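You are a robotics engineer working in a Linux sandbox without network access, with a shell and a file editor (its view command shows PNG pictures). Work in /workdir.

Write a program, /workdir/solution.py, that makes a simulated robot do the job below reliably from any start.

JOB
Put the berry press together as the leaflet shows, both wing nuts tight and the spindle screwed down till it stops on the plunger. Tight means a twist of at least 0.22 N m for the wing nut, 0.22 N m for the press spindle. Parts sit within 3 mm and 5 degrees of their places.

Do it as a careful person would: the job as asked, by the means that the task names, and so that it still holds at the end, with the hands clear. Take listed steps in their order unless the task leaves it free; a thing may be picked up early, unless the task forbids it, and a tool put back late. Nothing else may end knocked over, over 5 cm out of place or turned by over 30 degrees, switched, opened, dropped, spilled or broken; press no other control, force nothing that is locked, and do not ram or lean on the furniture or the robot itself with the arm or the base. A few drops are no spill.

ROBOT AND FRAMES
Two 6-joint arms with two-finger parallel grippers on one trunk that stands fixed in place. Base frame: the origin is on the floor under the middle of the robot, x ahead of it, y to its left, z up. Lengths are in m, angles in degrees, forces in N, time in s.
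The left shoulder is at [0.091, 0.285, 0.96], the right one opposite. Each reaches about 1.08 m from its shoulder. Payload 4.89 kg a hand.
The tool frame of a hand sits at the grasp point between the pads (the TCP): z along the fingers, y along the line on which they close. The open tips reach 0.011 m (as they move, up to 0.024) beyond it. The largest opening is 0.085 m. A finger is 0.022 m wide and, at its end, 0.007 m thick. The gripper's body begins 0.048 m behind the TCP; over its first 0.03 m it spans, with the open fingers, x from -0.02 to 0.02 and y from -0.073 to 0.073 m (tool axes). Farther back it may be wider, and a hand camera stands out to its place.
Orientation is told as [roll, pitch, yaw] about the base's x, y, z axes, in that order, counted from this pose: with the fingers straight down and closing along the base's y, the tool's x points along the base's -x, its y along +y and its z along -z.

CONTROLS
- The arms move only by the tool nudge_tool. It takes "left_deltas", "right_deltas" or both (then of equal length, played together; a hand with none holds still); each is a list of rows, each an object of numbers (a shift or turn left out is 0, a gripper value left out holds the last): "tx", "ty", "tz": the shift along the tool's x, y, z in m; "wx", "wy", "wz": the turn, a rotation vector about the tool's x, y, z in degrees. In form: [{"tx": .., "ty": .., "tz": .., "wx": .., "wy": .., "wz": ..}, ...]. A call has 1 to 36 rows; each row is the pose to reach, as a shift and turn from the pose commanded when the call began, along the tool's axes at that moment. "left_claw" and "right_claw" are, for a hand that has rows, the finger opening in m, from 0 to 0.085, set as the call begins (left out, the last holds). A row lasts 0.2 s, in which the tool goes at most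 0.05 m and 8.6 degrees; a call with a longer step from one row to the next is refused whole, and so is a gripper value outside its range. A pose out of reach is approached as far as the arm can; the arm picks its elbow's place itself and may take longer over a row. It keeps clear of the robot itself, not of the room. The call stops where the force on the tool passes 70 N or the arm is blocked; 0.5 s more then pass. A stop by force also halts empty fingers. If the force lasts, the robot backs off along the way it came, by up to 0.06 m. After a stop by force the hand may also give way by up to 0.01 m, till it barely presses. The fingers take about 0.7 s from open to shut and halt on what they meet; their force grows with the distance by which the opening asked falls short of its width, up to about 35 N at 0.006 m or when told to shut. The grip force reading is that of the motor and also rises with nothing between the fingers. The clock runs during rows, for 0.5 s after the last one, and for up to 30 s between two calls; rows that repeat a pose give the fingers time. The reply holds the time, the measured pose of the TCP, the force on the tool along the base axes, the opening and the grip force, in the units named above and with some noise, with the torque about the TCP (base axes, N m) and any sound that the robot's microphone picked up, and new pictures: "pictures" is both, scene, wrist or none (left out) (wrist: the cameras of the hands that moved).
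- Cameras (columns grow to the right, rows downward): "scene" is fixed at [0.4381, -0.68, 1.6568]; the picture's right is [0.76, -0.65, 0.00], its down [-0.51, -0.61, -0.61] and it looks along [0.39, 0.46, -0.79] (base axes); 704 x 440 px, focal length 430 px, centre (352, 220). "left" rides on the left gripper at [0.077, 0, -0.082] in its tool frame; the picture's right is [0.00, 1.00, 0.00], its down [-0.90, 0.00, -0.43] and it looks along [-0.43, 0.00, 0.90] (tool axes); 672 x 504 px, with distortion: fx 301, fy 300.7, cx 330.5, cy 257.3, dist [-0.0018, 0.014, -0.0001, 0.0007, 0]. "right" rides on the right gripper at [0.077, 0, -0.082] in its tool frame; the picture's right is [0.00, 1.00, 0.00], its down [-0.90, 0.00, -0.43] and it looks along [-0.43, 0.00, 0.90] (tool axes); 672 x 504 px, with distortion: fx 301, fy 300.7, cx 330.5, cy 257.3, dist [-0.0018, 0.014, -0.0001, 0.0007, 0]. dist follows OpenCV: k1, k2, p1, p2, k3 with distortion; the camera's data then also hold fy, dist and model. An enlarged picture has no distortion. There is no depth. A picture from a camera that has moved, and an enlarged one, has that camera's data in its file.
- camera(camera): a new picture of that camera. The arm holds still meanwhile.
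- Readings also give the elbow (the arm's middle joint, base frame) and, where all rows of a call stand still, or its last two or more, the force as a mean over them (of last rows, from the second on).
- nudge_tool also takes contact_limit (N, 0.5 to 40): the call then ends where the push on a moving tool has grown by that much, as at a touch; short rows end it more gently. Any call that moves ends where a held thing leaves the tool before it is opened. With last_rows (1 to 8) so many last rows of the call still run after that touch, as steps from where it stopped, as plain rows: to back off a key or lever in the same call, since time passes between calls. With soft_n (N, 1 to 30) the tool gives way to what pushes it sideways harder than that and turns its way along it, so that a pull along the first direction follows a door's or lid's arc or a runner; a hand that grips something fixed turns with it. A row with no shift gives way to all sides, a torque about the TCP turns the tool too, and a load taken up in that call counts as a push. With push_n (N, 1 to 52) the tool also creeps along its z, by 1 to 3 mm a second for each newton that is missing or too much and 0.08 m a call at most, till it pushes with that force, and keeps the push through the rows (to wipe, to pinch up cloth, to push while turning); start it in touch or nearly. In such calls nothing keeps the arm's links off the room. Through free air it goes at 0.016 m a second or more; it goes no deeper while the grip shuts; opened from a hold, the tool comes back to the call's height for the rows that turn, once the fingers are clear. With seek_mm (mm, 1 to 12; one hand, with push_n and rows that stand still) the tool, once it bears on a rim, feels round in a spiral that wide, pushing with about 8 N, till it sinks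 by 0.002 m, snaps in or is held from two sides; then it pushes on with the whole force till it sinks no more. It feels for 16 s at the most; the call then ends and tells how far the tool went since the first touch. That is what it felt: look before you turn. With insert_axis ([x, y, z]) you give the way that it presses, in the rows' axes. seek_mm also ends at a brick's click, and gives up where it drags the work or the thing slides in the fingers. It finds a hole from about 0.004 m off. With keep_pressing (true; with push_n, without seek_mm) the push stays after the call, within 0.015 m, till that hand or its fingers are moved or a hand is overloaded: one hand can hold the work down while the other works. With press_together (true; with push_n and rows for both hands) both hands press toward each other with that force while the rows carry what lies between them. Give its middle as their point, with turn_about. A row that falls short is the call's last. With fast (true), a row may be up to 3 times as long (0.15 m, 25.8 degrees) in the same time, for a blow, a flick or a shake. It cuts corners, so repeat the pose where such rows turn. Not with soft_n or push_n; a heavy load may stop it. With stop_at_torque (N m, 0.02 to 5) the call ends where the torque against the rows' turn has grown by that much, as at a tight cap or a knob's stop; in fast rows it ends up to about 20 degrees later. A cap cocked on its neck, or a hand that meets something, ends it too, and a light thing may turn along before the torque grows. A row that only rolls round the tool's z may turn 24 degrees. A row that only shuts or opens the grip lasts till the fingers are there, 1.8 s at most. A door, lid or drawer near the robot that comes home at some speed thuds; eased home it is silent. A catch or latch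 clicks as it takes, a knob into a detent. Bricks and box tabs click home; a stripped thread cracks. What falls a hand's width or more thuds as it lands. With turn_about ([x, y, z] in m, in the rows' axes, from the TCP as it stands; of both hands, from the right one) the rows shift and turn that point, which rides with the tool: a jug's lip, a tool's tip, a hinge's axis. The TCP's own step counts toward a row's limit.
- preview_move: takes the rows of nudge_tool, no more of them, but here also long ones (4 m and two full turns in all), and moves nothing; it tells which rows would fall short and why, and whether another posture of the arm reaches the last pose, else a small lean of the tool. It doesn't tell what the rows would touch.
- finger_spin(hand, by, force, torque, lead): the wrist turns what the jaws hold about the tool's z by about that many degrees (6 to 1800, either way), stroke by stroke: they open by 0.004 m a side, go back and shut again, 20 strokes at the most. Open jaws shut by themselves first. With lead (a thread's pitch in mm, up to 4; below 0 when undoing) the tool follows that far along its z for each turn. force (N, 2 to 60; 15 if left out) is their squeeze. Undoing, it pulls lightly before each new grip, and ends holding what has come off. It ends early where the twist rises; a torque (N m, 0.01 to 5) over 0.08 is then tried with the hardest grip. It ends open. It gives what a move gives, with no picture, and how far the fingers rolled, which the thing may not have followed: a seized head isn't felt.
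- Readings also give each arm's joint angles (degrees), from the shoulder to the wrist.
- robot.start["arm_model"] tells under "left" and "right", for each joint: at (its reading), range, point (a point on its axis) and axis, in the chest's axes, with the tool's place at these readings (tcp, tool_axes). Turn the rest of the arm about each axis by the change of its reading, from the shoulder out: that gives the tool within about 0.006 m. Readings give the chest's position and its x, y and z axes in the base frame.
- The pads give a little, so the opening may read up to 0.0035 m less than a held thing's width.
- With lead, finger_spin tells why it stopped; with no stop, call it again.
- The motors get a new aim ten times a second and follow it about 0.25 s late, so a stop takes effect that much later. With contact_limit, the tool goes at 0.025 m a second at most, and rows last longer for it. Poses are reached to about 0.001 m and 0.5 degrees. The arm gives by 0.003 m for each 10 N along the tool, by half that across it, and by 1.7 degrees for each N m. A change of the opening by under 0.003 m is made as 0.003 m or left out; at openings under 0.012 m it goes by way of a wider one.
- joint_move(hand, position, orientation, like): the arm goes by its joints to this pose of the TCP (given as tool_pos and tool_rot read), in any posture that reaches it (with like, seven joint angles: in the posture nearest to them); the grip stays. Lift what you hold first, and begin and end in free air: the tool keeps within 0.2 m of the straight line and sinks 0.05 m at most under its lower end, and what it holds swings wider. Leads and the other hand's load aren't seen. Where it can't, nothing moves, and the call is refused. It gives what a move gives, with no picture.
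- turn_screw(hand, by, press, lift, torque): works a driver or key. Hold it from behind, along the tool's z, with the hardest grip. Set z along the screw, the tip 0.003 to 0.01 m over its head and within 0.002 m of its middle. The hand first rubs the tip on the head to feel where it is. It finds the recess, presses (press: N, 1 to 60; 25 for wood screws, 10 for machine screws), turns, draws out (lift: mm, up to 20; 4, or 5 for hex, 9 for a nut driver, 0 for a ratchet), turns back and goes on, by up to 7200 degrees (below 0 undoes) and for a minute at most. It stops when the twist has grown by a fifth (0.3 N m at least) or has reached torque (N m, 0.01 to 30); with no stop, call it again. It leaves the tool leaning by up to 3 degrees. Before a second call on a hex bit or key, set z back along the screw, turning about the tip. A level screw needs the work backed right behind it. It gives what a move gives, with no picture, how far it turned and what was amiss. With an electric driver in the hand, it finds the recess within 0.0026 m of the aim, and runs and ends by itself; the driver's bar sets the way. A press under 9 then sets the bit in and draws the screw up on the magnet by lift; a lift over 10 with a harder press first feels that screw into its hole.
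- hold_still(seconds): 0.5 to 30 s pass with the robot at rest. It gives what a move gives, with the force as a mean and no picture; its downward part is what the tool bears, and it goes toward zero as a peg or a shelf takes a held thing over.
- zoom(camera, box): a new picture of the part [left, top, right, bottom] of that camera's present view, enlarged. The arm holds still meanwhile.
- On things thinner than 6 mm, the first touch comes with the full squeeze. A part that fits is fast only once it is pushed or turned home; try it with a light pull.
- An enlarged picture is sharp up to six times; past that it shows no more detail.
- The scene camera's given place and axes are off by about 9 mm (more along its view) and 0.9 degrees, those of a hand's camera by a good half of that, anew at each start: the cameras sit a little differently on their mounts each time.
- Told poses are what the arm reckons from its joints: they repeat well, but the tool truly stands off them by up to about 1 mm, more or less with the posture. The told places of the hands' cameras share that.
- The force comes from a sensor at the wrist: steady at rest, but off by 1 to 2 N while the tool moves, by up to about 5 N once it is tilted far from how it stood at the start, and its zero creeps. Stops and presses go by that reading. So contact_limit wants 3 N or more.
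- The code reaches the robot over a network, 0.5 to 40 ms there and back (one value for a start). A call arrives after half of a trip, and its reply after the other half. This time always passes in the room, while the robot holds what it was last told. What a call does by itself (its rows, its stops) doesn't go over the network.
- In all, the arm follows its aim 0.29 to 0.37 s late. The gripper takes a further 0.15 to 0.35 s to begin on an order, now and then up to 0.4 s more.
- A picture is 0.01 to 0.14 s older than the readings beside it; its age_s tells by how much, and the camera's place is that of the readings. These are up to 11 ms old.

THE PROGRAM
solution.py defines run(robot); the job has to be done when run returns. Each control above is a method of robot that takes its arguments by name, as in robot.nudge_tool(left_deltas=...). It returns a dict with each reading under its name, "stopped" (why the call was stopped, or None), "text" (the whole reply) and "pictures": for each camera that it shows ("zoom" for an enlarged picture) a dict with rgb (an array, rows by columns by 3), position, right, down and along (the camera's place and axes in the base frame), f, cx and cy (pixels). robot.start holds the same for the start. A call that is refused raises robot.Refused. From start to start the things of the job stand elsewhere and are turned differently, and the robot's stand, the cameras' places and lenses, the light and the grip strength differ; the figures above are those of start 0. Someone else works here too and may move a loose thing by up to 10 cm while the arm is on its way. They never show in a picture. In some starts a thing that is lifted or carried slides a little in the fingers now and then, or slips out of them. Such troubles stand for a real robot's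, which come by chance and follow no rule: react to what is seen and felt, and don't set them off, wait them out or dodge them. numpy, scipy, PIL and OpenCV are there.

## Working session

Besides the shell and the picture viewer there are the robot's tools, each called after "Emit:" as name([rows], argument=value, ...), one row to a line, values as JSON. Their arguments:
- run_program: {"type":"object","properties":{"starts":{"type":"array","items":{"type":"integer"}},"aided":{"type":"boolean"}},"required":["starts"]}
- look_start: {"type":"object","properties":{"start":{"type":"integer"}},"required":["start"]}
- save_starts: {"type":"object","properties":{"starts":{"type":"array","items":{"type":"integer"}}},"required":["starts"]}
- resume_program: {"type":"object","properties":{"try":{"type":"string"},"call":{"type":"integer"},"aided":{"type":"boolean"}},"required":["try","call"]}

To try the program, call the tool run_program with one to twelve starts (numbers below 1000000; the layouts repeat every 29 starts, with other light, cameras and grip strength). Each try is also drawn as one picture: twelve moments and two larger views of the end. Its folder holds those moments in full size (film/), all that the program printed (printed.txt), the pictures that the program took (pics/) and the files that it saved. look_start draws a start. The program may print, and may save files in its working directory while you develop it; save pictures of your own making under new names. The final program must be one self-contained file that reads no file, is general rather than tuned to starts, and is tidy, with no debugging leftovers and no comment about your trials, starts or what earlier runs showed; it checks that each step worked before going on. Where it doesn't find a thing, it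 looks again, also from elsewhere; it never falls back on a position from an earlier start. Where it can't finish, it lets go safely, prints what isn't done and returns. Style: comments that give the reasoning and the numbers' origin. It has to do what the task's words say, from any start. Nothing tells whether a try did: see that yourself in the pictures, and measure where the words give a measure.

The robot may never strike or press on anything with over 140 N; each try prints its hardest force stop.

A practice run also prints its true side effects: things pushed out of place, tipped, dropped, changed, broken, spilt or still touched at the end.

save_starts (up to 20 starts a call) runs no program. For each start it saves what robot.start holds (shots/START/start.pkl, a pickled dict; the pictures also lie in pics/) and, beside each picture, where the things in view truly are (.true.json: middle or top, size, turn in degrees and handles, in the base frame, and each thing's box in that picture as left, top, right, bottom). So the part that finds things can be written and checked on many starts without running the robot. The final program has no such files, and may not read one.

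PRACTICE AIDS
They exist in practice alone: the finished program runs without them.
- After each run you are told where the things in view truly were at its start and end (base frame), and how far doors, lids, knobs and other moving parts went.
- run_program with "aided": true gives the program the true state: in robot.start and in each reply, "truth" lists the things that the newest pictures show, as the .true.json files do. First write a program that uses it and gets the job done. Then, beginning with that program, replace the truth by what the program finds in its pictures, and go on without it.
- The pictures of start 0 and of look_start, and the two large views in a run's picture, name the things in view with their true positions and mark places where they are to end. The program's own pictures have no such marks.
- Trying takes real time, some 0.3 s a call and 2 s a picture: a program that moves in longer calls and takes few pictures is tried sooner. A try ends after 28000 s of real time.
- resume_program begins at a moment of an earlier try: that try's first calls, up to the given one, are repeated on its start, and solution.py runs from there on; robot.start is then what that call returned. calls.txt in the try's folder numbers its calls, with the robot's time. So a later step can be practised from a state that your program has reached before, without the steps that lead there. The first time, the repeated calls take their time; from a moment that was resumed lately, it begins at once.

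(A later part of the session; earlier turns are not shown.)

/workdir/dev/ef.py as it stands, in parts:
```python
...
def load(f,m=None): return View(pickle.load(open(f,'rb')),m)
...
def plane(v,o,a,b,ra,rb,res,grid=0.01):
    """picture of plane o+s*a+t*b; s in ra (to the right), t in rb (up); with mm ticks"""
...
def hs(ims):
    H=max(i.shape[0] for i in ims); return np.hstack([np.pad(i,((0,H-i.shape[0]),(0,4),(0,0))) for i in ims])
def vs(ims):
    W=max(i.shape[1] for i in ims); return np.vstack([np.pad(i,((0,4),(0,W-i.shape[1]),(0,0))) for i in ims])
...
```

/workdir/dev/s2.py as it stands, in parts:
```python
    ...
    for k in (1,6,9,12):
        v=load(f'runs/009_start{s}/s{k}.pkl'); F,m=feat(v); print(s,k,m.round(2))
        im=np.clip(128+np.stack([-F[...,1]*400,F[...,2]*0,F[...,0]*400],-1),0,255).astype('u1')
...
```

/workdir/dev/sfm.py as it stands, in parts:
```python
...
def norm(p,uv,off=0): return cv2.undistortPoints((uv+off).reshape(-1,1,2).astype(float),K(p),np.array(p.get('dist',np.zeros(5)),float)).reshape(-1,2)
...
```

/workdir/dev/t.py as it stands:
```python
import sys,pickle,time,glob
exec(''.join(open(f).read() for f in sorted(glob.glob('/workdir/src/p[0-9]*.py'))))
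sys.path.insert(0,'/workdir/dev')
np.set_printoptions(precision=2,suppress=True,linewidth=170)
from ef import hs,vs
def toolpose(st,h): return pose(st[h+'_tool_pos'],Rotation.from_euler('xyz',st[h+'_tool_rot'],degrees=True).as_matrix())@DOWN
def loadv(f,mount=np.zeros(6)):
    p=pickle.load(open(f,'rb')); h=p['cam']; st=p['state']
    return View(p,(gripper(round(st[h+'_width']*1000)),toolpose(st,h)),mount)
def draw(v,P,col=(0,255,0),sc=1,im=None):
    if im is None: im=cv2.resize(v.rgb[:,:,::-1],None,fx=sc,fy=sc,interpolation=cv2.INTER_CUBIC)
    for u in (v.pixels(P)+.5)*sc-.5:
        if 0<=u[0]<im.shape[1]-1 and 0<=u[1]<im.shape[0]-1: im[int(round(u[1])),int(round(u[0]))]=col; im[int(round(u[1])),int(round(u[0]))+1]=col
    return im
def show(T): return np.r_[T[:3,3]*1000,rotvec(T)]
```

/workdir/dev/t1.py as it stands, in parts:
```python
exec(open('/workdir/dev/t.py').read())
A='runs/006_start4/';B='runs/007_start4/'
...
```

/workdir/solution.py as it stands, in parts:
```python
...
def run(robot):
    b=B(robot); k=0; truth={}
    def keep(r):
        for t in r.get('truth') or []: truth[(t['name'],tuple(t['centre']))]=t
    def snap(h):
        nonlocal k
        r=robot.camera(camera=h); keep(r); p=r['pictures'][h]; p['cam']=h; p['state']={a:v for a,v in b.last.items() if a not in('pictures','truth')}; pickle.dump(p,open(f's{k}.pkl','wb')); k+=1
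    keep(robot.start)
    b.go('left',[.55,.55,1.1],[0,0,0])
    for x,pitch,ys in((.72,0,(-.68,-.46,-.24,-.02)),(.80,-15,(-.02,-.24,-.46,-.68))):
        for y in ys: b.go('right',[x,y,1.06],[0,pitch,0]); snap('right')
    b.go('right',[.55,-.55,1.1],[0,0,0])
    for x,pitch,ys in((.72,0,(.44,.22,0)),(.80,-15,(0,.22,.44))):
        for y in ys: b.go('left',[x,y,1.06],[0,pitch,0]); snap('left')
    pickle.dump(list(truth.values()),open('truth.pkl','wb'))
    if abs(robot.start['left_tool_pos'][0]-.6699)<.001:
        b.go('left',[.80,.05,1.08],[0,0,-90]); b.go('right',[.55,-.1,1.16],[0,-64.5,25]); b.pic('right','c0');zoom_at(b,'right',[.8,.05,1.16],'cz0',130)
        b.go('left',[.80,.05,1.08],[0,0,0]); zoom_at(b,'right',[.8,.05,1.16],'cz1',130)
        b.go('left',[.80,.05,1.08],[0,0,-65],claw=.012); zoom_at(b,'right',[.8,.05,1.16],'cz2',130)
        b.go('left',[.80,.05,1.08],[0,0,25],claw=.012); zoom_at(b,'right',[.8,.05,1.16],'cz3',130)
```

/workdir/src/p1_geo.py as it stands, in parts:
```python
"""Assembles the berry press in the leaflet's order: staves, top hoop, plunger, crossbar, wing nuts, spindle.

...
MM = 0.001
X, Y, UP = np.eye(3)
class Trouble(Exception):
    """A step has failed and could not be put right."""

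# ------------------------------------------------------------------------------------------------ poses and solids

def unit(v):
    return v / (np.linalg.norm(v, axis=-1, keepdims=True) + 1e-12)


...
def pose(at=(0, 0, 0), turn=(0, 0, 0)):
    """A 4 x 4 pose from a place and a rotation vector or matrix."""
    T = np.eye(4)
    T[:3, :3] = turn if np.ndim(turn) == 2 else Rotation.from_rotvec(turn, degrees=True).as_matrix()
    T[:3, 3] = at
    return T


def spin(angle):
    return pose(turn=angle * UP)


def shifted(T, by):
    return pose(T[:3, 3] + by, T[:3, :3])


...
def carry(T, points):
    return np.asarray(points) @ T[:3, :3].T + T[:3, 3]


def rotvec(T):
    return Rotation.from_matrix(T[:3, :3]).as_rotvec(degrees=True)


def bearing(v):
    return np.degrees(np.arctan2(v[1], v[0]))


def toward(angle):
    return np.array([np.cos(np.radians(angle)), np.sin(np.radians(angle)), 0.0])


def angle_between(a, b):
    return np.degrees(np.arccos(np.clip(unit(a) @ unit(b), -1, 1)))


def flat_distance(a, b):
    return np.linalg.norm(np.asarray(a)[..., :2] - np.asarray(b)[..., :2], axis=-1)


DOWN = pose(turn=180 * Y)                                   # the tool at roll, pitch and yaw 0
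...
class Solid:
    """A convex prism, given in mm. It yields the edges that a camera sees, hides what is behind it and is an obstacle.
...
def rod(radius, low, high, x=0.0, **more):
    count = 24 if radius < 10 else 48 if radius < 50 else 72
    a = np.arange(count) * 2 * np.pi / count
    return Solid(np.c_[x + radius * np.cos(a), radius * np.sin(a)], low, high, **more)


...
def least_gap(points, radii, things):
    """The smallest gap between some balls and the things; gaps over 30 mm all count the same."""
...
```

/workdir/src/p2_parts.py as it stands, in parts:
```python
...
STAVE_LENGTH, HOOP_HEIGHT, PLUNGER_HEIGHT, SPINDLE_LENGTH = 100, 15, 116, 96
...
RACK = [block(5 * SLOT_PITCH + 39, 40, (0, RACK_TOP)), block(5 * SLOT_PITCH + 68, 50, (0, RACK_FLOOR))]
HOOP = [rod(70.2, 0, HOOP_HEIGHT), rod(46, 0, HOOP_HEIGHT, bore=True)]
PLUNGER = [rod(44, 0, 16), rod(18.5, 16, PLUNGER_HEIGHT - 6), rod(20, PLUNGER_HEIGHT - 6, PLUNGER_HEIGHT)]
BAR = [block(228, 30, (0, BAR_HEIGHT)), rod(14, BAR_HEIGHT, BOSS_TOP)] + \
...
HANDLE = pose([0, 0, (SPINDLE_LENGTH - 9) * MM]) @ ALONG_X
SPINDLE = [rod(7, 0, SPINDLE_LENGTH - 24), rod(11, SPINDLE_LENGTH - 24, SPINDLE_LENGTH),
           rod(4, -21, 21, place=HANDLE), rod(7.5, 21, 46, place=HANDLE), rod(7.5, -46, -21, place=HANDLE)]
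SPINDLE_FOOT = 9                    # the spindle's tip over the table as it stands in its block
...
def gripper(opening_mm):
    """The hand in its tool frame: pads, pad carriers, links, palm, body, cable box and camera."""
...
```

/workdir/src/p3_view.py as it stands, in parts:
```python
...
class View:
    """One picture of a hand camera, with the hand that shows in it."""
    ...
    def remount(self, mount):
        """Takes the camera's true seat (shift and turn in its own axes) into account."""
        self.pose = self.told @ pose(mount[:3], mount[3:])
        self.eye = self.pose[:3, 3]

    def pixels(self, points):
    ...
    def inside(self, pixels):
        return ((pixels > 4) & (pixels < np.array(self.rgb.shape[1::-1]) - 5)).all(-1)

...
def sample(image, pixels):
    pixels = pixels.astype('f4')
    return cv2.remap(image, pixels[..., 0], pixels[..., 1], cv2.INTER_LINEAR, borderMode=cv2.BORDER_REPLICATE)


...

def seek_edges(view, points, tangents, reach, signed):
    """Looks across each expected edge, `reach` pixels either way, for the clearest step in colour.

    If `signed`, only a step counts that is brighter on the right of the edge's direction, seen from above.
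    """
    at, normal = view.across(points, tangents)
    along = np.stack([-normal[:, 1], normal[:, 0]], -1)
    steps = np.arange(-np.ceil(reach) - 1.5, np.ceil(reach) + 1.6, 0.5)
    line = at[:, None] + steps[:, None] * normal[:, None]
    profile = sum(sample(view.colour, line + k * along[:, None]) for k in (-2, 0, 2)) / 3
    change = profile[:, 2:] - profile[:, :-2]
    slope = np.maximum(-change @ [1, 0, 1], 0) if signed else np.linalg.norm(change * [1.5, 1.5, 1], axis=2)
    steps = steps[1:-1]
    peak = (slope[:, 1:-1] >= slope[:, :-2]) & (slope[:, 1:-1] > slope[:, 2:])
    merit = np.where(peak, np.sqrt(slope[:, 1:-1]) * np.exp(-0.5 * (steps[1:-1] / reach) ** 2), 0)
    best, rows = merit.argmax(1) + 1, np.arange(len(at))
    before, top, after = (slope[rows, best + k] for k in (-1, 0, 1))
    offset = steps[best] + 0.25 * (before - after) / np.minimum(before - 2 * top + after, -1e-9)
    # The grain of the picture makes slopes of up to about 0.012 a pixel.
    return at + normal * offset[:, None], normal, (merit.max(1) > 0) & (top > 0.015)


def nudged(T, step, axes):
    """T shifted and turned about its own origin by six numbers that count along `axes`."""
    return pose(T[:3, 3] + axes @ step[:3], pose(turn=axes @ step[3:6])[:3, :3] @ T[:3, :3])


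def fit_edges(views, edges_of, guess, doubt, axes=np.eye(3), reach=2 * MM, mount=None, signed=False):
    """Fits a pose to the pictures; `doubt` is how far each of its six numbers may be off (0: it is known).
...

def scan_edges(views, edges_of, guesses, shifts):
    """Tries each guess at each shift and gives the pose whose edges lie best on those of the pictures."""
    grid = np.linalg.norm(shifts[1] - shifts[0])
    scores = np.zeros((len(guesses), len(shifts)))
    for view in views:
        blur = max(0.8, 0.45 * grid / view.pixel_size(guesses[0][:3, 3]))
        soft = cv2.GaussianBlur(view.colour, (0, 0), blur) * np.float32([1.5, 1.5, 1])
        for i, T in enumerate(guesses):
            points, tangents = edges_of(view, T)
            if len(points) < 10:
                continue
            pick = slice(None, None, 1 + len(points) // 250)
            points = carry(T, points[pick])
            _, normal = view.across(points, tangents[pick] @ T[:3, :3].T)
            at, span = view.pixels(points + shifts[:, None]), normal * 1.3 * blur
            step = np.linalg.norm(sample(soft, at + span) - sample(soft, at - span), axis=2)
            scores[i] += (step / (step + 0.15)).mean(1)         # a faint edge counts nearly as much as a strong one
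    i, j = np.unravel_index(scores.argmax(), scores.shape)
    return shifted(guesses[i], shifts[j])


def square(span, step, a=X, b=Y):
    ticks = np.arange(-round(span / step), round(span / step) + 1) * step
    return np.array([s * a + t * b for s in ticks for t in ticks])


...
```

```bash
cd /workdir; cat > src/p4_map.py <<'E'
# ------------------------------------------------------------------------------------------------ finding by colour

CELL = 2 * MM
MAP_X, MAP_Y = np.arange(0.50, 1.20, CELL), np.arange(-1.0, 0.70, CELL)     # all that the two arms can reach
MAP = np.stack(np.meshgrid(MAP_X, MAP_Y, [0.0], indexing='ij'), -1)[:, :, 0]


def clear_of_hand(view):
    """1 where a picture shows the room, 0 where it shows the hand."""
    mask = np.ones(view.rgb.shape[:2], 'f4')
    solids, T = view.hand
    for solid in solids[:7]:
        hull = cv2.convexHull(view.pixels(carry(T, solid.corners)).astype('i4'))
        cv2.fillConvexPoly(mask, hull, 0)
    return cv2.erode(mask, np.ones((15, 15)))


def wood_colour(views, table):
    """The table's hue to this camera: it is what most of the surface in reach shows."""
    hues = []
    for view in views:
        at = view.pixels(MAP[75:275:5, 125:725:5] + table * UP)
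        hues.append(sample(view.colour, at)[view.inside(at) & (sample(clear_of_hand(view), at) > 0.5)][:, :2])
    hues = np.vstack(hues)
    return np.median(hues[(hues[:, 0] < 0.6) & (hues[:, 1] > 0.25)], 0)


def plan_view(views, tone, height):
    """The tone that the views agree on at one height, as a map; things at other heights smear out."""
    total, weight = np.zeros(MAP.shape[:2], 'f4'), np.full(MAP.shape[:2], 1e-3, 'f4')
    for view in views:
        at = view.pixels(MAP + height * UP)
        steep = -unit(MAP + height * UP - view.eye)[..., 2]
        share = view.inside(at) * sample(clear_of_hand(view), at) * steep ** 4
        total += share * sample(view.tone(tone), at)
        weight += share
    return total / weight


def stencil(inner, outer, size, yaw=0.0):
    """A filter that gives the mean tone on a shape less that around it; both are tests of x and y in mm."""
    ticks = np.arange(-size // 2, size // 2 + 1) * CELL / MM
    a, b = np.meshgrid(ticks, ticks, indexing='ij')
    c, s, _ = toward(yaw)
    x, y = c * a + s * b, c * b - s * a
    on, off = inner(x, y), outer(x, y) & ~inner(x, y)
    return (on / on.sum() - off / off.sum()).astype('f4')


def disc(radius, hole=0.0):
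    return lambda x, y: (np.hypot(x, y) <= radius) & (np.hypot(x, y) >= hole)


def best_match(chart, inner, outer, size, yaws=(0,), allowed=True):
    """Where a shape fits a map best: its score, and a pose at height 0."""
    best = (-1.0, np.eye(4))
    for yaw in yaws:
        scores = np.where(allowed, cv2.filter2D(chart, -1, stencil(inner, outer, size, yaw)), -1)
        cell = np.unravel_index(scores.argmax(), scores.shape)
        if scores[cell] > best[0]:
            best = (scores[cell], pose(MAP[cell], yaw * UP))
    return best


def stave_row(x, y):
    return (abs(x) < 3 * SLOT_PITCH) & (abs(x % SLOT_PITCH - SLOT_PITCH / 2) < 6) & (abs(y) < 11)


# For each part: its tone, the heights in mm at which that shows, its shape, its surround, the reach of both, the
# turns to try, and the least score that counts.
LOOKS = {
    'pan': ('red', [55], disc(116), disc(135), 135, [0], 0.45),
    'crossbar': ('red', [BAR_HEIGHT], lambda x, y: (abs(x) < 114) & (abs(y) < 15) & (np.hypot(x, y) > 14),
                 lambda x, y: (abs(x) < 130) & (abs(y) < 30), 135, range(0, 180, 3), 0.4),
    'hoop': ('metal', [HOOP_HEIGHT], disc(69, 46), disc(80, 35), 80, [0], 0.35),
    'plunger': ('metal', [PLUNGER_HEIGHT], disc(20), disc(34), 35, [0], 0.35),
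    'spindle': ('metal', [60, 75, SPINDLE_FOOT + SPINDLE_LENGTH], disc(9), disc(22), 25, [0], 0.15),
    'wing nut': ('metal', [NUT_RADIUS + 3], disc(17), disc(36), 40, [0], 0.15),
    'rack': ('oak', [70, 100], stave_row, lambda x, y: (abs(x) < 140) & (abs(y) < 24), 145, range(84, 97, 2), 0.15),
}


def spot(views, name, table, allowed=True):
    """The rough pose of a part that stands on the table, or None."""
    tone, heights, inner, outer, size, yaws, least = LOOKS[name]
    chart = np.mean([plan_view(views, tone, table + h * MM) for h in heights], 0).astype('f4')
    score, T = best_match(chart, inner, outer, size, yaws, allowed)
    spot.score = score  #dev
    return shifted(T, table * UP) if score > least else None


def away_from(*places):
    """The map's cells outside the given circles (pose, radius in mm)."""
    return np.all([flat_distance(MAP, T[:3, 3]) > radius * MM for T, radius in places], 0)


E
cat > dev/t2.py <<'E'
exec(open('/workdir/dev/t.py').read())
for s in(0,6,12,13,19,23,24,26):
    D=f'runs/009_start{s}/'; V=[loadv(D+f's{k}.pkl') for k in range(14)]; R,L=V[:8],V[8:]
    for W in(R,L):
        w=wood_colour(W,.74)
        for v in W: v.wood=w
    tr=pickle.load(open(D+'truth.pkl','rb')); t0=time.time(); out=f'{s}: '
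    def rep(n,T,key):
        global out
        if T is None: out+=f'{n} NONE {spot.score:.2f}| '; return
        C=np.array([t['centre'] for t in tr if key in t['name']]+[[9,9,9]])
        if key=='stave': T=T@pose([.019,0,0])
        out+=f'{n} {spot.score:.2f} e{flat_distance(C,T[:3,3]).min()*1e3:.0f}| '
    P=spot(R,'pan',.74); rep('pan',P,'pan')
    B=spot(R,'crossbar',.74,away_from((P,130))); rep('bar',B,'crossbar')
    H=spot(R,'hoop',.74); rep('hoop',H,'hoop')
    Pl=spot(R,'plunger',.74,away_from((P,150))); rep('pl',Pl,'plunger')
    S=spot(R,'spindle',.74,away_from((P,150),(Pl,60),(H,80))); rep('sp',S,'spindle')
    R1=spot(L,'rack',.74); rep('rack',R1,'stave'); R2=spot(L,'rack',.74,abs(MAP[...,0]-R1[0,3])>.06); rep('rack',R2,'stave')
    ex=[(P,125),(H,90),(Pl,100),(S,60)]
    for k in range(3):
        N=spot(L,'wing nut',.74,away_from(*ex)); rep('nut',N,'nut')
        if N is None: break
        ex.append((N,35))
    print(out,'%.0fs'%(time.time()-t0))
E
python dev/t2.py
```

```text
0: pan 0.82 e11| bar 0.79 e9| hoop 0.87 e7| pl 0.88 e8| sp 0.52 e12175| rack 0.50 e5| rack 0.48 e4| nut 0.61 e11901| nut 0.61 e12404| nut 0.47 e12119|  4s
6: pan 0.79 e18| bar 0.77 e5| hoop 0.85 e7| pl 0.90 e6| sp 0.58 e12439| rack 0.36 e4| rack 0.35 e6| nut 0.47 e11870| nut 0.46 e12221| nut 0.46 e12273|  4s
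12: pan 0.79 e16| bar 0.79 e4| hoop 0.87 e5| pl 0.88 e4| sp 0.56 e12951| rack 0.57 e9| rack 0.54 e6| nut 0.59 e12406| nut 0.55 e12551| nut 0.51 e12316|  4s
13: pan 0.84 e17| bar 0.82 e4| hoop 0.88 e3| pl 0.90 e4| sp 0.47 e12931| rack 0.40 e13| rack 0.39 e14| nut 0.69 e12569| nut 0.65 e12438| nut 0.58 e11846|  4s
19: pan 0.84 e14| bar 0.79 e3| hoop 0.86 e2| pl 0.87 e1| sp 0.48 e12464| rack 0.48 e5| rack 0.38 e8| nut 0.59 e11923| nut 0.59 e12044| nut 0.56 e12560|  4s
23: pan 0.81 e16| bar 0.83 e5| hoop 0.84 e5| pl 0.86 e5| sp 0.55 e12395| rack 0.33 e5| rack 0.32 e6| nut 0.61 e12419| nut 0.57 e12560| nut 0.55 e11894|  4s
24: pan 0.82 e24| bar 0.81 e14| hoop 0.84 e9| pl 0.86 e11| sp 0.48 e12989| rack 0.45 e8| rack 0.40 e5| nut 0.61 e12566| nut 0.60 e12098| nut 0.54 e12223|  4s
26: pan 0.79 e18| bar 0.53 e22| hoop 0.85 e14| pl 0.88 e11| sp 0.56 e17| rack 0.51 e6| rack 0.43 e9| nut 0.69 e409| nut 0.56 e371| nut 0.48 e174|  4s
```

```bash
cd /workdir; cat > dev/t3.py <<'E'
exec(open('/workdir/dev/t.py').read())
ims=[]
for s in(0,12,23,26):
    D=f'runs/009_start{s}/'; V=[loadv(D+f's{k}.pkl') for k in range(14)]; R,L=V[:8],V[8:]
    for W in(R,L):
        w=wood_colour(W,.74)
        for v in W: v.wood=w
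    im=np.dstack([plan_view(V,t,.74+h) for t,h in(('metal',.01),('oak',.09),('red',.03))])
    ims.append((im[::-1,::-1]*255).astype('u1'))
cv2.imwrite('v/a.png',vs([hs(ims[:2]),hs(ims[2:])]))
E
python dev/t3.py
```

```text
(no output)
```

View /workdir/v/a.png

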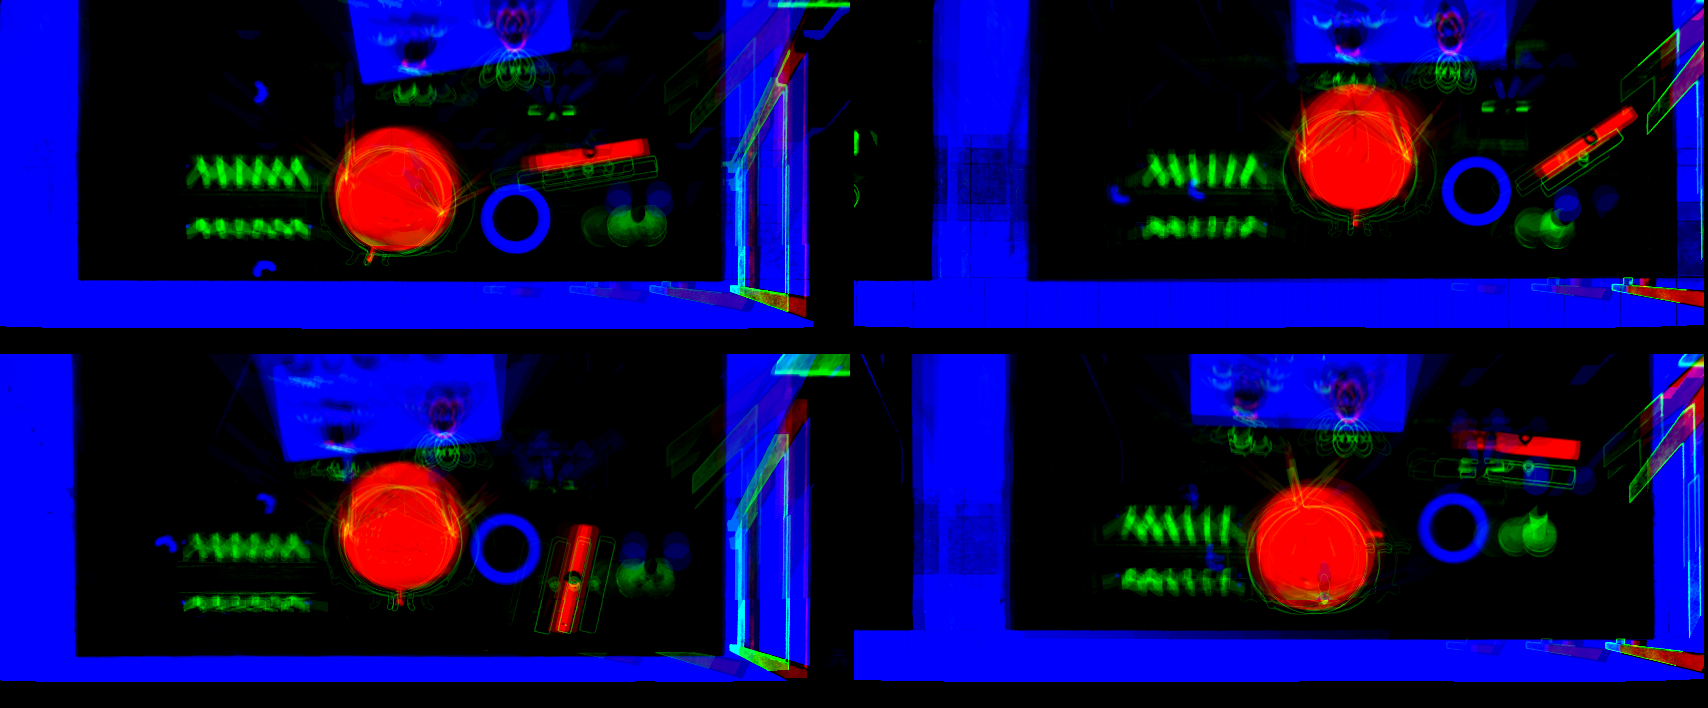

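```bash
cd /workdir; cat > src/p5_arm.py <<'E'
# ------------------------------------------------------------------------------------------------ the arms

ROW_KEYS = ('tx', 'ty', 'tz', 'wx', 'wy', 'wz')
ROW_SHIFT, ROW_TURN, ROW_ROLL = 35 * MM, 8.0, 20.0          # a little under what a row may do
CAMERA = pose(np.array([76.88, -0.1, -81.56]) * MM, np.array([Y, [-.902, 0, -.431], [-.431, 0, .902]]).T)
UPPER_ARM, FOREARM, WRIST_SIDE, WRIST_AHEAD, WRIST_TO_TCP = 0.425, 0.392, 0.134, 0.1, 0.242    # from arm_model
STRETCH = 0.807                     # shoulder to wrist with the elbow still bent by 18 degrees
ROLL_LIMIT = 168                    # the last joint stops at 172


def leaned(yaw, lean=0.0, heading=0.0):
    """A tool orientation: turned by yaw, then with the fingers swung by `lean` toward the bearing `heading`."""
    return pose(turn=lean * toward(heading - 90)) @ spin(yaw) @ DOWN


def skin(solids, spacing=5 * MM):
    """Points all over some solids, for clearance checks."""
    points = []
    for solid in solids:
        ticks = [np.arange(low + MM, high, 2 * spacing) for low, high in zip(solid.low, solid.high)]
        grid = np.stack(np.meshgrid(*ticks), -1).reshape(-1, 3)
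        points += [solid.corners, solid.points, grid[abs(solid.gap(grid) + spacing) < spacing]]
    points = np.vstack(points)
    return points[np.unique(np.round(points / spacing), axis=0, return_index=True)[1]]


@lru_cache(maxsize=None)
def hand_skin(opening_mm):
    return np.vstack([skin(gripper(opening_mm)[:6], 4 * MM), skin(gripper(opening_mm)[6:], 7 * MM)])


class Arm:
    """One arm: what it can reach, its motions and its camera."""

    def __init__(self, robot, side):
        self.robot, self.side = robot, side
        self.sign = 1 if side == 'right' else -1
        self.base = np.array([0.06, -0.42 * self.sign, robot.start['chest position'][2]])
        self.mount, self.wood, self.biases = np.zeros(6), None, []
        self.read(robot.start)

    def read(self, reply):
        value = lambda name: np.array(reply[f'{self.side}_{name}'], float)
        turn = Rotation.from_euler('xyz', value('tool_rot'), degrees=True).as_matrix()
        self.told = pose(value('tool_pos'), turn) @ DOWN
        self.width, self.force, self.torque = float(value('width')), value('ft_force'), value('wrist_torque')
        self.stopped = reply['stopped']
        self.reply = reply  #dev

    @property
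    def pose(self):
        """The tool's pose; its told place is off by up to 1 mm against the steadier one told with the pictures."""
        return shifted(self.told, np.mean(self.biases, 0) if self.biases else np.zeros(3))

    def heading(self, point):
        return bearing(point - self.base)

    def wrist(self, at, fingers):
        """The direction of the arm's plane, the wrist's outer joint, and the axis of that joint."""
        outer = at - WRIST_TO_TCP * fingers
        aside = np.degrees(np.arcsin(min(1.0, WRIST_SIDE / flat_distance(outer, self.base))))
        ahead = toward(self.heading(outer) - self.sign * aside)
        return ahead, outer, unit(np.cross(fingers, np.cross(UP, ahead)))

    def posture(self, T):
        """How far the arm is stretched at a tool pose, and the angle of its last joint."""
        ahead, outer, axis = self.wrist(T[:3, 3], T[:3, 2])
        inner = outer - WRIST_AHEAD * axis - self.base
        roll = np.degrees(np.arctan2(np.cross(axis, T[:3, 0]) @ T[:3, 2], -axis @ T[:3, 0]))
        return np.hypot(inner @ ahead, inner[2]), roll

    def reaches(self, T):
        stretch, roll = self.posture(T)
        ahead, _, axis = self.wrist(T[:3, 3], T[:3, 2])
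        # The wrist is singular when the fingers point across the arm's plane.
        return 0.3 < stretch < STRETCH and abs(roll) < ROLL_LIMIT and abs(np.cross(UP, ahead) @ T[:3, 2]) < 0.85

    def rolled(self, at, fingers, roll):
        """The tool pose with the last joint at the angle `roll`."""
        _, _, axis = self.wrist(at, fingers)
        x = -pose(turn=-roll * fingers)[:3, :3] @ axis
        return pose(at, np.array([x, np.cross(fingers, x), fingers]).T)

    def line(self, a, b, shift=ROW_SHIFT, turn=ROW_TURN):
        """Poses along the straight way from a to b, turning so that the last joint stays inside its range."""
        rolls = self.posture(a)[1], self.posture(b)[1]
        sweep = np.hypot(abs(rolls[1] - rolls[0]) + abs(self.heading(a[:3, 3]) - self.heading(b[:3, 3])),
                         angle_between(a[:3, 2], b[:3, 2]))
        count = int(max(np.linalg.norm(b[:3, 3] - a[:3, 3]) / shift, sweep / turn)) + 1
        mix = lambda u, v, k: u + (v - u) * k / count
        while True:
            poses = [self.rolled(mix(a[:3, 3], b[:3, 3], k), unit(mix(a[:3, 2], b[:3, 2], k)), mix(*rolls, k))
                     for k in range(count + 1)]
            if max(np.linalg.norm(rotvec(inv(u) @ v)) for u, v in zip(poses, poses[1:])) <= turn:
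                return poses[1:]
            count += 1 + count // 5

    def body(self, T, opening, load=None):
        """Balls (middles, radii) that cover the hand, its load, the wrist and the forearm."""
        ahead, outer, axis = self.wrist(T[:3, 3], T[:3, 2])
        inner = outer - WRIST_AHEAD * axis
        root = inner - self.sign * WRIST_SIDE * np.cross(UP, ahead)
        span = min(np.linalg.norm(root - self.base), UPPER_ARM + FOREARM - MM)
        along = (span ** 2 + UPPER_ARM ** 2 - FOREARM ** 2) / (2 * span)
        out = unit(root - self.base)
        elbow = self.base + along * out + np.sqrt(UPPER_ARM ** 2 - along ** 2) * np.cross(out, np.cross(UP, ahead))
        links = np.vstack([np.linspace(a, b, n) for a, b, n in
                           ((outer + 0.04 * T[:3, 2], outer, 2), (outer, inner, 4), (inner, root, 5), (root, elbow, 12))])
        points = hand_skin(round(opening / MM))
        points = carry(T, points if load is None else np.vstack([points, load]))
        return np.vstack([points, links]), np.r_[np.zeros(len(points)), np.full(len(links), 55 * MM)]

    def play(self, poses, claw=None, **options):
        """One call of nudge_tool, a row for each pose."""
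        back = inv(self.pose)
        steps = [back @ T for T in poses]
        call = {f'{self.side}_deltas': [dict(zip(ROW_KEYS, map(float, np.r_[S[:3, 3], rotvec(S)]))) for S in steps]}
        if claw is not None:
            call[f'{self.side}_claw'] = float(np.clip(claw, 0, 0.085))
        self.read(self.robot.nudge_tool(**call, **options))
        log_arm(self, poses[-1], claw, options)  #dev

    def follow(self, poses, claw=None, **options):
        """Plays any number of poses; tells whether it got through without a stop."""
        poses = poses + poses[-1:]                          # the repeated row lets the arm catch up
        while poses:
            # A row's turn has to stay under half a revolution from where its call began.
            far = [k for k, T in enumerate(poses[:36]) if np.linalg.norm(rotvec(inv(self.pose) @ T)) > 170]
            count = far[0] if far else 36
            self.play(poses[:count], claw, **options)
            if self.stopped:
                return False
            poses = poses[count:]
        return True

    def move(self, T, claw=None, shift=ROW_SHIFT, **options):
        return self.follow(self.line(self.pose, T, shift), claw, **options)

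    def settle(self, T):
        """Closes in on a pose in free air; the joints stick a little, so that may take a few goes."""
        for _ in range(3):
            miss = inv(self.pose) @ T
            if np.linalg.norm(miss[:3, 3]) < 0.45 * MM and np.linalg.norm(rotvec(miss)) < 0.25:
                break
            self.move(T)

    def claw(self, opening):
        """Opens or shuts the fingers and gives them 1.4 s to get there."""
        self.read(self.robot.nudge_tool(**{f'{self.side}_deltas': [{}] * 5, f'{self.side}_claw': float(opening)}))
        log_arm(self, self.pose, opening, 'claw')  #dev

    def look(self, target=None, radius=None):
        """A picture from where the hand is: the whole view, or enlarged about a ball at `target`."""
        if target is None:
            picture = self.robot.camera(camera=self.side)['pictures'][self.side]
        else:
            x, y, depth = carry(inv(self.pose @ CAMERA @ pose(self.mount[:3], self.mount[3:])), target)
            half = np.clip(301 * radius / depth * np.sqrt(1 + (x * x + y * y) / depth ** 2), 42, 252)
            u = np.clip(330.5 + 301 * x / depth, half * 4 / 3, 672 - half * 4 / 3)
            v = np.clip(257.3 + 301 * y / depth, half, 504 - half)
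            box = [int(k) for k in (u - half * 4 / 3, v - half, u + half * 4 / 3, v + half)]
            picture = self.robot.zoom(camera=self.side, box=box)['pictures']['zoom']
        self.biases = self.biases[-7:] + [picture['position'] - carry(self.told, CAMERA[:3, 3])]
        view = View(picture, (gripper(round(max(self.width, 0) / MM)), self.pose), self.mount, self.wood)
        keep(self, picture, view)  #dev
        return view


E
cat > src/p0_dev.py <<'E'
import pickle, time  #dev
T0 = time.time(); NPIC = [0]  #dev
def log(*a):  #dev
    np.set_printoptions(precision=2, suppress=True, linewidth=200)  #dev
    with open('log.txt', 'a') as f: print(*a, file=f)  #dev
def show(T): return np.r_[T[:3, 3] * 1000, rotvec(T)].round(1)  #dev
def log_arm(arm, T, claw, options):  #dev
    r = arm.reply  #dev
    log('  ', arm.side[0], 't%.0f' % r['t'], (arm.pose[:3, 3] * 1000).round(1), 'err', ((arm.pose - T)[:3, 3] * 1000).round(1), rotvec(arm.pose @ inv(T)).round(1), 'F', arm.force.round(1), 'Tz %.3f' % arm.torque[2], 'w %.1f' % (arm.width * 1000), '' if claw is None else 'c%.0f' % (claw * 1000), options or '', r['stopped'] or '', r.get('sound', ''))  #dev
def keep(arm, picture, view):  #dev
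    NPIC[0] += 1; view.n = NPIC[0]  #dev
    p = {k: v for k, v in picture.items() if k != 'rgb'}  #dev
    p.update(jpg=cv2.imencode('.jpg', picture['rgb'][:, :, ::-1], [1, 97, cv2.IMWRITE_JPEG_SAMPLING_FACTOR, cv2.IMWRITE_JPEG_SAMPLING_FACTOR_444])[1], tool=arm.pose, width=arm.width, mount=arm.mount, wood=arm.wood, side=arm.side)  #dev
    with open('views.pkl', 'ab') as f: pickle.dump(p, f)  #dev
E
python - <<'E'
exec(open('/workdir/dev/t.py').read())
class R: start=pickle.load(open('/workdir/shots/0/start.pkl','rb'))
for s in('left','right'):
    a=Arm(R,s); print(a.posture(a.pose),R.start[s+'_joint angles'], R.start[s+'_elbow'],a.body(a.pose,.03)[0][-1], len(a.body(a.pose,.03)[0]))
    T=shifted(leaned(60,20,30),[.8,-.1,.9]); st,ro=a.posture(T); print(st,ro,abs(a.rolled(T[:3,3],T[:3,2],ro)-T).max(),T[:3,2],len(a.line(a.pose,T)))
t=time.time()
for i in range(100): least_gap(*a.body(T,.03),[(PAN,pose([.8,-.1,.74])),(RACK,pose([.8,.1,.74]))])
print((time.time()-t)/100)
E
```

```text
(np.float64(0.5800087989046572), np.float64(-12.851544162271962)) [-12.8, 16.1, 0.0, 89.7, 105.8, 90.0, -12.9] [0.1761, 0.4391, 1.3679] [0.17 0.45 1.37] 1841
0.7786200647846315 89.66945209033288 8.804068585277491e-13 [ 0.3   0.17 -0.94] 18
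(np.float64(0.5635711607739271), np.float64(-12.771380792438482)) [12.8, 3.4, 0.0, 92.9, 96.2, 89.9, 12.8] [0.083, -0.408, 1.384] [ 0.08 -0.41  1.38] 1841
0.6316363760637346 47.011196272551565 8.447686994372816e-13 [ 0.3   0.17 -0.94] 10
0.0006951475143432617
```

```bash
cd /workdir; cat > src/p6_bench.py <<'E'
# ------------------------------------------------------------------------------------------------ the bench

class Bench:
    """What is known about the table and the things on it, and how the hands get about among them."""

    def __init__(self, robot):
        self.left, self.right = Arm(robot, 'left'), Arm(robot, 'right')
        self.table, self.top = None, None       # the table's height, and the map's cells that belong to it
        self.things = {}                        # name: (solids, pose)

    def at(self, name):
        return self.things[name][1]

    def others(self, *names):
        return [thing for name, thing in self.things.items() if name not in names]

    def gap(self, arm, T, opening, load=None, ignore=()):
        return least_gap(*arm.body(T, opening, load), self.others(*ignore))

    def free(self, arm, poses, opening, need, load=None, ignore=()):
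        return all(arm.reaches(T) for T in poses) and all(self.gap(arm, T, opening, load, ignore) > need for T in poses)

    def route(self, arm, start, goal, opening, load=None):
        """Rows from start to goal: straight if that is free, else over the lowest height that is."""
        def raised(T, height):
            T = shifted(T, max(height - T[2, 3], 0) * UP)
            roll = arm.posture(T)[1]
            for _ in range(40):                 # the reach shrinks with the height
                if arm.posture(T)[0] < STRETCH - 2 * MM:
                    break
                T = arm.rolled(T[:3, 3] - 5 * MM * toward(arm.heading(T[:3, 3])), T[:3, 2], roll)
            return T

        def leg_free(a, b, need):
            poses = arm.line(a, b, 8 * MM, 6.0)
            return all(arm.posture(T)[0] < STRETCH + 5 * MM and self.gap(arm, T, opening, load) > need for T in poses)

        leave, arrive = (min(self.gap(arm, T, opening, load) - 1.5 * MM, 12 * MM) for T in (start, goal))
        near = np.linalg.norm(goal[:3, 3] - start[:3, 3]) < 30 * MM
        if leg_free(start, goal, min(leave, arrive) if near else 12 * MM):
            return arm.line(start, goal)
        for height in np.arange(min(start[2, 3], goal[2, 3]) + 30 * MM, self.table + 0.5, 25 * MM):
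            a, b = raised(start, height), raised(goal, height)
            if leg_free(a, b, 18 * MM) and leg_free(start, a, leave) and leg_free(b, goal, arrive):
                # The arm lags and would cut the corners, so it rests a row at each.
                return arm.line(start, a) + [a] + arm.line(a, b) + [b] + arm.line(b, goal)
        return None

    def travel(self, arm, goal, opening=None, load=None):
        """Takes the hand to a pose; tells whether there was a free way."""
        wide = max(arm.width, 0) if opening is None else opening
        rows = self.route(arm, arm.pose, goal, wide, load)
        if rows is None:
            log('no route', show(arm.pose), show(goal))  #dev
            return False
        if not arm.follow(rows, opening):
            raise Slipped() if load is not None else Trouble(f'the {arm.side} arm was stopped: {arm.stopped}')
        return True

    def park(self, arm):
        """Takes a hand out of the other's way, to its own side in front of the table."""
        if not self.travel(arm, shifted(DOWN, [0.5, -0.58 * arm.sign, arm.base[2] + 0.15])):
            raise Trouble(f'the {arm.side} arm found no way back')

    def survey(self, arm):
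        """Two rows of overlapping pictures of the arm's half of the table, from 0.1 m over the shoulders."""
        views = []
        lanes = np.arange(-0.68, 0, 0.22) if arm is self.right else np.arange(0.44, -0.1, -0.22)
        for x, lean, ys in ((0.72, 0, lanes), (0.80, 15, lanes[::-1])):
            for y in ys:
                goal = shifted(leaned(0, lean), [x, y, arm.base[2] + 0.1])
                if self.travel(arm, goal, 0.085):
                    views.append(arm.look())
        return views

    def chart_table(self, views):
        """The table's top is the wood round the pan; floor and leaflet are the big pale areas that bound it."""
        pale = (plan_view(views, 'metal', self.table) > 0.5).astype('u1')
        pale = cv2.morphologyEx(pale, cv2.MORPH_OPEN, np.ones((19, 19)))
        seen = plan_view(views, None, self.table) > 0.5
        wood = cv2.morphologyEx(((pale == 0) & seen).astype('u1'), cv2.MORPH_OPEN, np.ones((35, 35)))
        labels = cv2.connectedComponents(wood)[1]
        self.top = labels == labels.flat[flat_distance(MAP, self.at('pan')[:3, 3]).argmin()]
        corners = cv2.boxPoints(cv2.minAreaRect((MAP[self.top][:, :2] / MM).astype('f4')))
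        self.things['table'] = ([Solid(corners, -60, 0)], pose(self.table * UP))
        # The leaflet stands 0.26 m high and leans away; a wall on its foot line is on the safe side.
        inner = self.things['table'][0][0].gap(MAP.reshape(-1, 3) - 30 * MM * UP).reshape(pale.shape) < -25 * MM
        count, labels, stats, _ = cv2.connectedComponentsWithStats(pale * inner.astype('u1'))
        for k in range(1, count):
            if stats[k, cv2.CC_STAT_AREA] * CELL ** 2 > 0.008:
                corners = cv2.boxPoints(cv2.minAreaRect((MAP[labels == k][:, :2] / MM).astype('f4')))
                self.things[f'leaflet {k}'] = ([Solid(corners, 0, 260)], pose(self.table * UP))

    def on_table(self, margin):
        """The map's cells that lie at least `margin` inside the table's top."""
        return cv2.distanceTransform(self.top.astype('u1'), cv2.DIST_L2, 5) * CELL > margin

    def viewpoint(self, arm, target, distance, yaw, lean, heading):
        """The tool pose that shows the target 16 degrees over the picture's middle, well clear of the fingers."""
        T = leaned(yaw, lean, heading)
        sight = (T @ CAMERA @ pose(turn=16 * X))[:3, 2]
        return shifted(T, target - distance * sight - carry(T, CAMERA[:3, 3]))

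    def viewpoints(self, arm, target, distance):
        """Poses to look at a target from, the steepest first; each from another side than the one before."""
        heading = arm.heading(target)
        for lean in (0, 12, 24, 36, 48):
            for roll in (0, 70, -70, 140, -140):
                for farther in (0, 0.05, 0.1):
                    T = self.viewpoint(arm, target, distance + farther, heading + roll, lean, heading)
                    if self.free(arm, [T], 0.085, 20 * MM):
                        yield T
                        break

    def calibrate(self, arm, edges_of, guess, height, radius, yaws, signed):
        """Finds how the camera sits on the hand, from pictures of one thing from several sides; gives its pose."""
        target = guess[:3, 3] + height * UP
        heading, views, singles = arm.heading(target), [], []
        for roll, lean, aside in ((-150, 0, 0), (-75, 25, -70), (0, 0, 0), (0, 35, 0), (75, 25, 70), (150, 0, 0)):
            for more, farther in product((0, 10, 20, 30), (0, 0.05)):
                swing = lean * toward(heading + aside) + more * toward(heading)
                T = self.viewpoint(arm, target, 0.26 + farther, heading + roll, np.linalg.norm(swing), bearing(swing))
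                if self.free(arm, [T], 0.085, 20 * MM) and self.travel(arm, T, 0.085):
                    view = arm.look(target, radius + 15 * MM)
                    rough = scan_edges([view], edges_of, [guess @ spin(a) for a in yaws], square(16 * MM, 1.5 * MM), signed)
                    T, quality, _ = fit_edges([view], edges_of, rough, [3 * MM] * 3 + [1, 1, 2], signed=signed)
                    log('cal', view.n, show(T), round(quality, 2))  #dev
                    if quality > 0.4:
                        views.append(view)
                        singles.append(T)
                        guess, yaws = pose(guess[:3, 3], spin(bearing(T[:3, 0]))[:3, :3]), (0,)
                    break
        if len(views) < 4:
            raise Trouble(f'the {arm.side} camera could not be calibrated')
        # First make the single fits agree, then fit all edges together.
        marks = [edges_of(view, T)[0][::5] for view, T in zip(views, singles)]
        shown = [view.pixels(carry(T, points)) for view, T, points in zip(views, singles, marks)]
        scale = np.array([5 * MM] * 3 + [0.01, 0.01, 2] + [4 * MM] * 3 + [0.6] * 3)

        def misses(z):
            T = nudged(guess, z * scale, np.eye(3))
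            for view in views:
                view.remount((z * scale)[6:])
            return np.concatenate([(v.pixels(carry(T, p)) - s).ravel() for v, p, s in zip(views, marks, shown)] + [z])

        step = least_squares(misses, np.zeros(12), loss='soft_l1').x * scale
        T, quality, arm.mount = fit_edges(views, edges_of, nudged(guess, step * [1, 1, 1, 0, 0, 1, 0, 0, 0, 0, 0, 0], np.eye(3)),
                                          [3 * MM] * 3 + [0, 0, 1], reach=1 * MM, mount=step[6:], signed=signed)
        log('calibrated', arm.side, show(T), round(quality, 2), arm.mount * [1e3, 1e3, 1e3, 1, 1, 1])  #dev
        if quality < 0.4:
            raise Trouble(f'the {arm.side} camera could not be calibrated')
        return T, views


E
python - <<'E'
s=open('/workdir/src/p3_view.py').read()
s=s.replace('def scan_edges(views, edges_of, guesses, shifts):','def scan_edges(views, edges_of, guesses, shifts, signed=False):')
s=s.replace('''            step = np.linalg.norm(sample(soft, at + span) - sample(soft, at - span), axis=2)
''','''            step = contrast(sample(soft, at + span) - sample(soft, at - span), signed)
''')
s=s.replace("cv2.GaussianBlur(view.colour, (0, 0), blur) * np.float32([1.5, 1.5, 1])","cv2.GaussianBlur(view.colour, (0, 0), blur)")
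s=s.replace('''    change = profile[:, 2:] - profile[:, :-2]
    slope = np.maximum(-change @ [1, 0, 1], 0) if signed else np.linalg.norm(change * [1.5, 1.5, 1], axis=2)
''','''    slope = contrast(profile[:, 2:] - profile[:, :-2], signed)
''')
s=s.replace('''def seek_edges(view, points, tangents, reach, signed):
    """Looks across each expected edge, `reach` pixels either way, for the clearest step in colour.

    If `signed`, only a step counts that is brighter on the right of the edge's direction, seen from above.
    """''','''def contrast(change, signed):
    """The size of a step in colour across an edge; if `signed`, only a red that is brighter on its right counts."""
    return np.maximum(-change @ [1, 0, 1], 0) if signed else np.linalg.norm(change * [1.5, 1.5, 1], axis=-1)


def seek_edges(view, points, tangents, reach, signed):
    """Looks across each expected edge, `reach` pixels either way, for the clearest step in colour."""''')
open('/workdir/src/p3_view.py','w').write(s)
s=open('/workdir/src/p4_map.py').read()
s=s.replace("total += share * sample(view.tone(tone), at)","total += share * (sample(view.tone(tone), at) if tone else 1)")
s=s.replace('''as a map; things at other heights smear out."""''','''as a map; things at other heights smear out.

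    With no tone, the map tells what was seen at all.
    """''')
open('/workdir/src/p4_map.py','w').write(s)
s=open('/workdir/src/p1_geo.py').read()
s=s.replace('''

# ------------------------------------------------------------------------------------------------ poses''','''

class Slipped(Trouble):
    """The part has left the fingers."""


# ------------------------------------------------------------------------------------------------ poses''')
open('/workdir/src/p1_geo.py','w').write(s)
s=open('/workdir/src/p2_parts.py').read()
s=s.replace("rod(70.2, 0, HOOP_HEIGHT)","rod(69, 0, HOOP_HEIGHT)").replace("21, 21, place","22, 22, place").replace("7.5, 21, 46","7.5, 22, 46").replace("-46, -21","-46, -22")
s=s.replace("SPINDLE_LENGTH - 24","SPINDLE_LENGTH - 22.5").replace("rod(44, 0, 16), rod(18.5, 16, PLUNGER_HEIGHT - 6), rod(20, PLUNGER_HEIGHT - 6,","rod(43.6, 0, 15.5), rod(18.8, 15.5, PLUNGER_HEIGHT - 5), rod(19.9, PLUNGER_HEIGHT - 5,")
open('/workdir/src/p2_parts.py','w').write(s)
E
cat > dev/build.py <<'E'
import sys,glob,re
fs=sorted(glob.glob('/workdir/src/p[1-9]*.py'))
extra=[a for a in sys.argv[1:] if a.endswith('.py')]
if 'final' in sys.argv:
    s=''.join(l for f in fs for l in open(f) if not l.rstrip().endswith('#dev'))
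else:
    s=open(fs[0]).read()+open('/workdir/src/p0_dev.py').read()+''.join(open(f).read() for f in fs[1:]+extra)
open('/workdir/solution.py','w').write(s.rstrip()+'\n'); compile(s,'solution.py','exec'); print(s.count('\n'),'lines')
E
```

```text
(no output)
```

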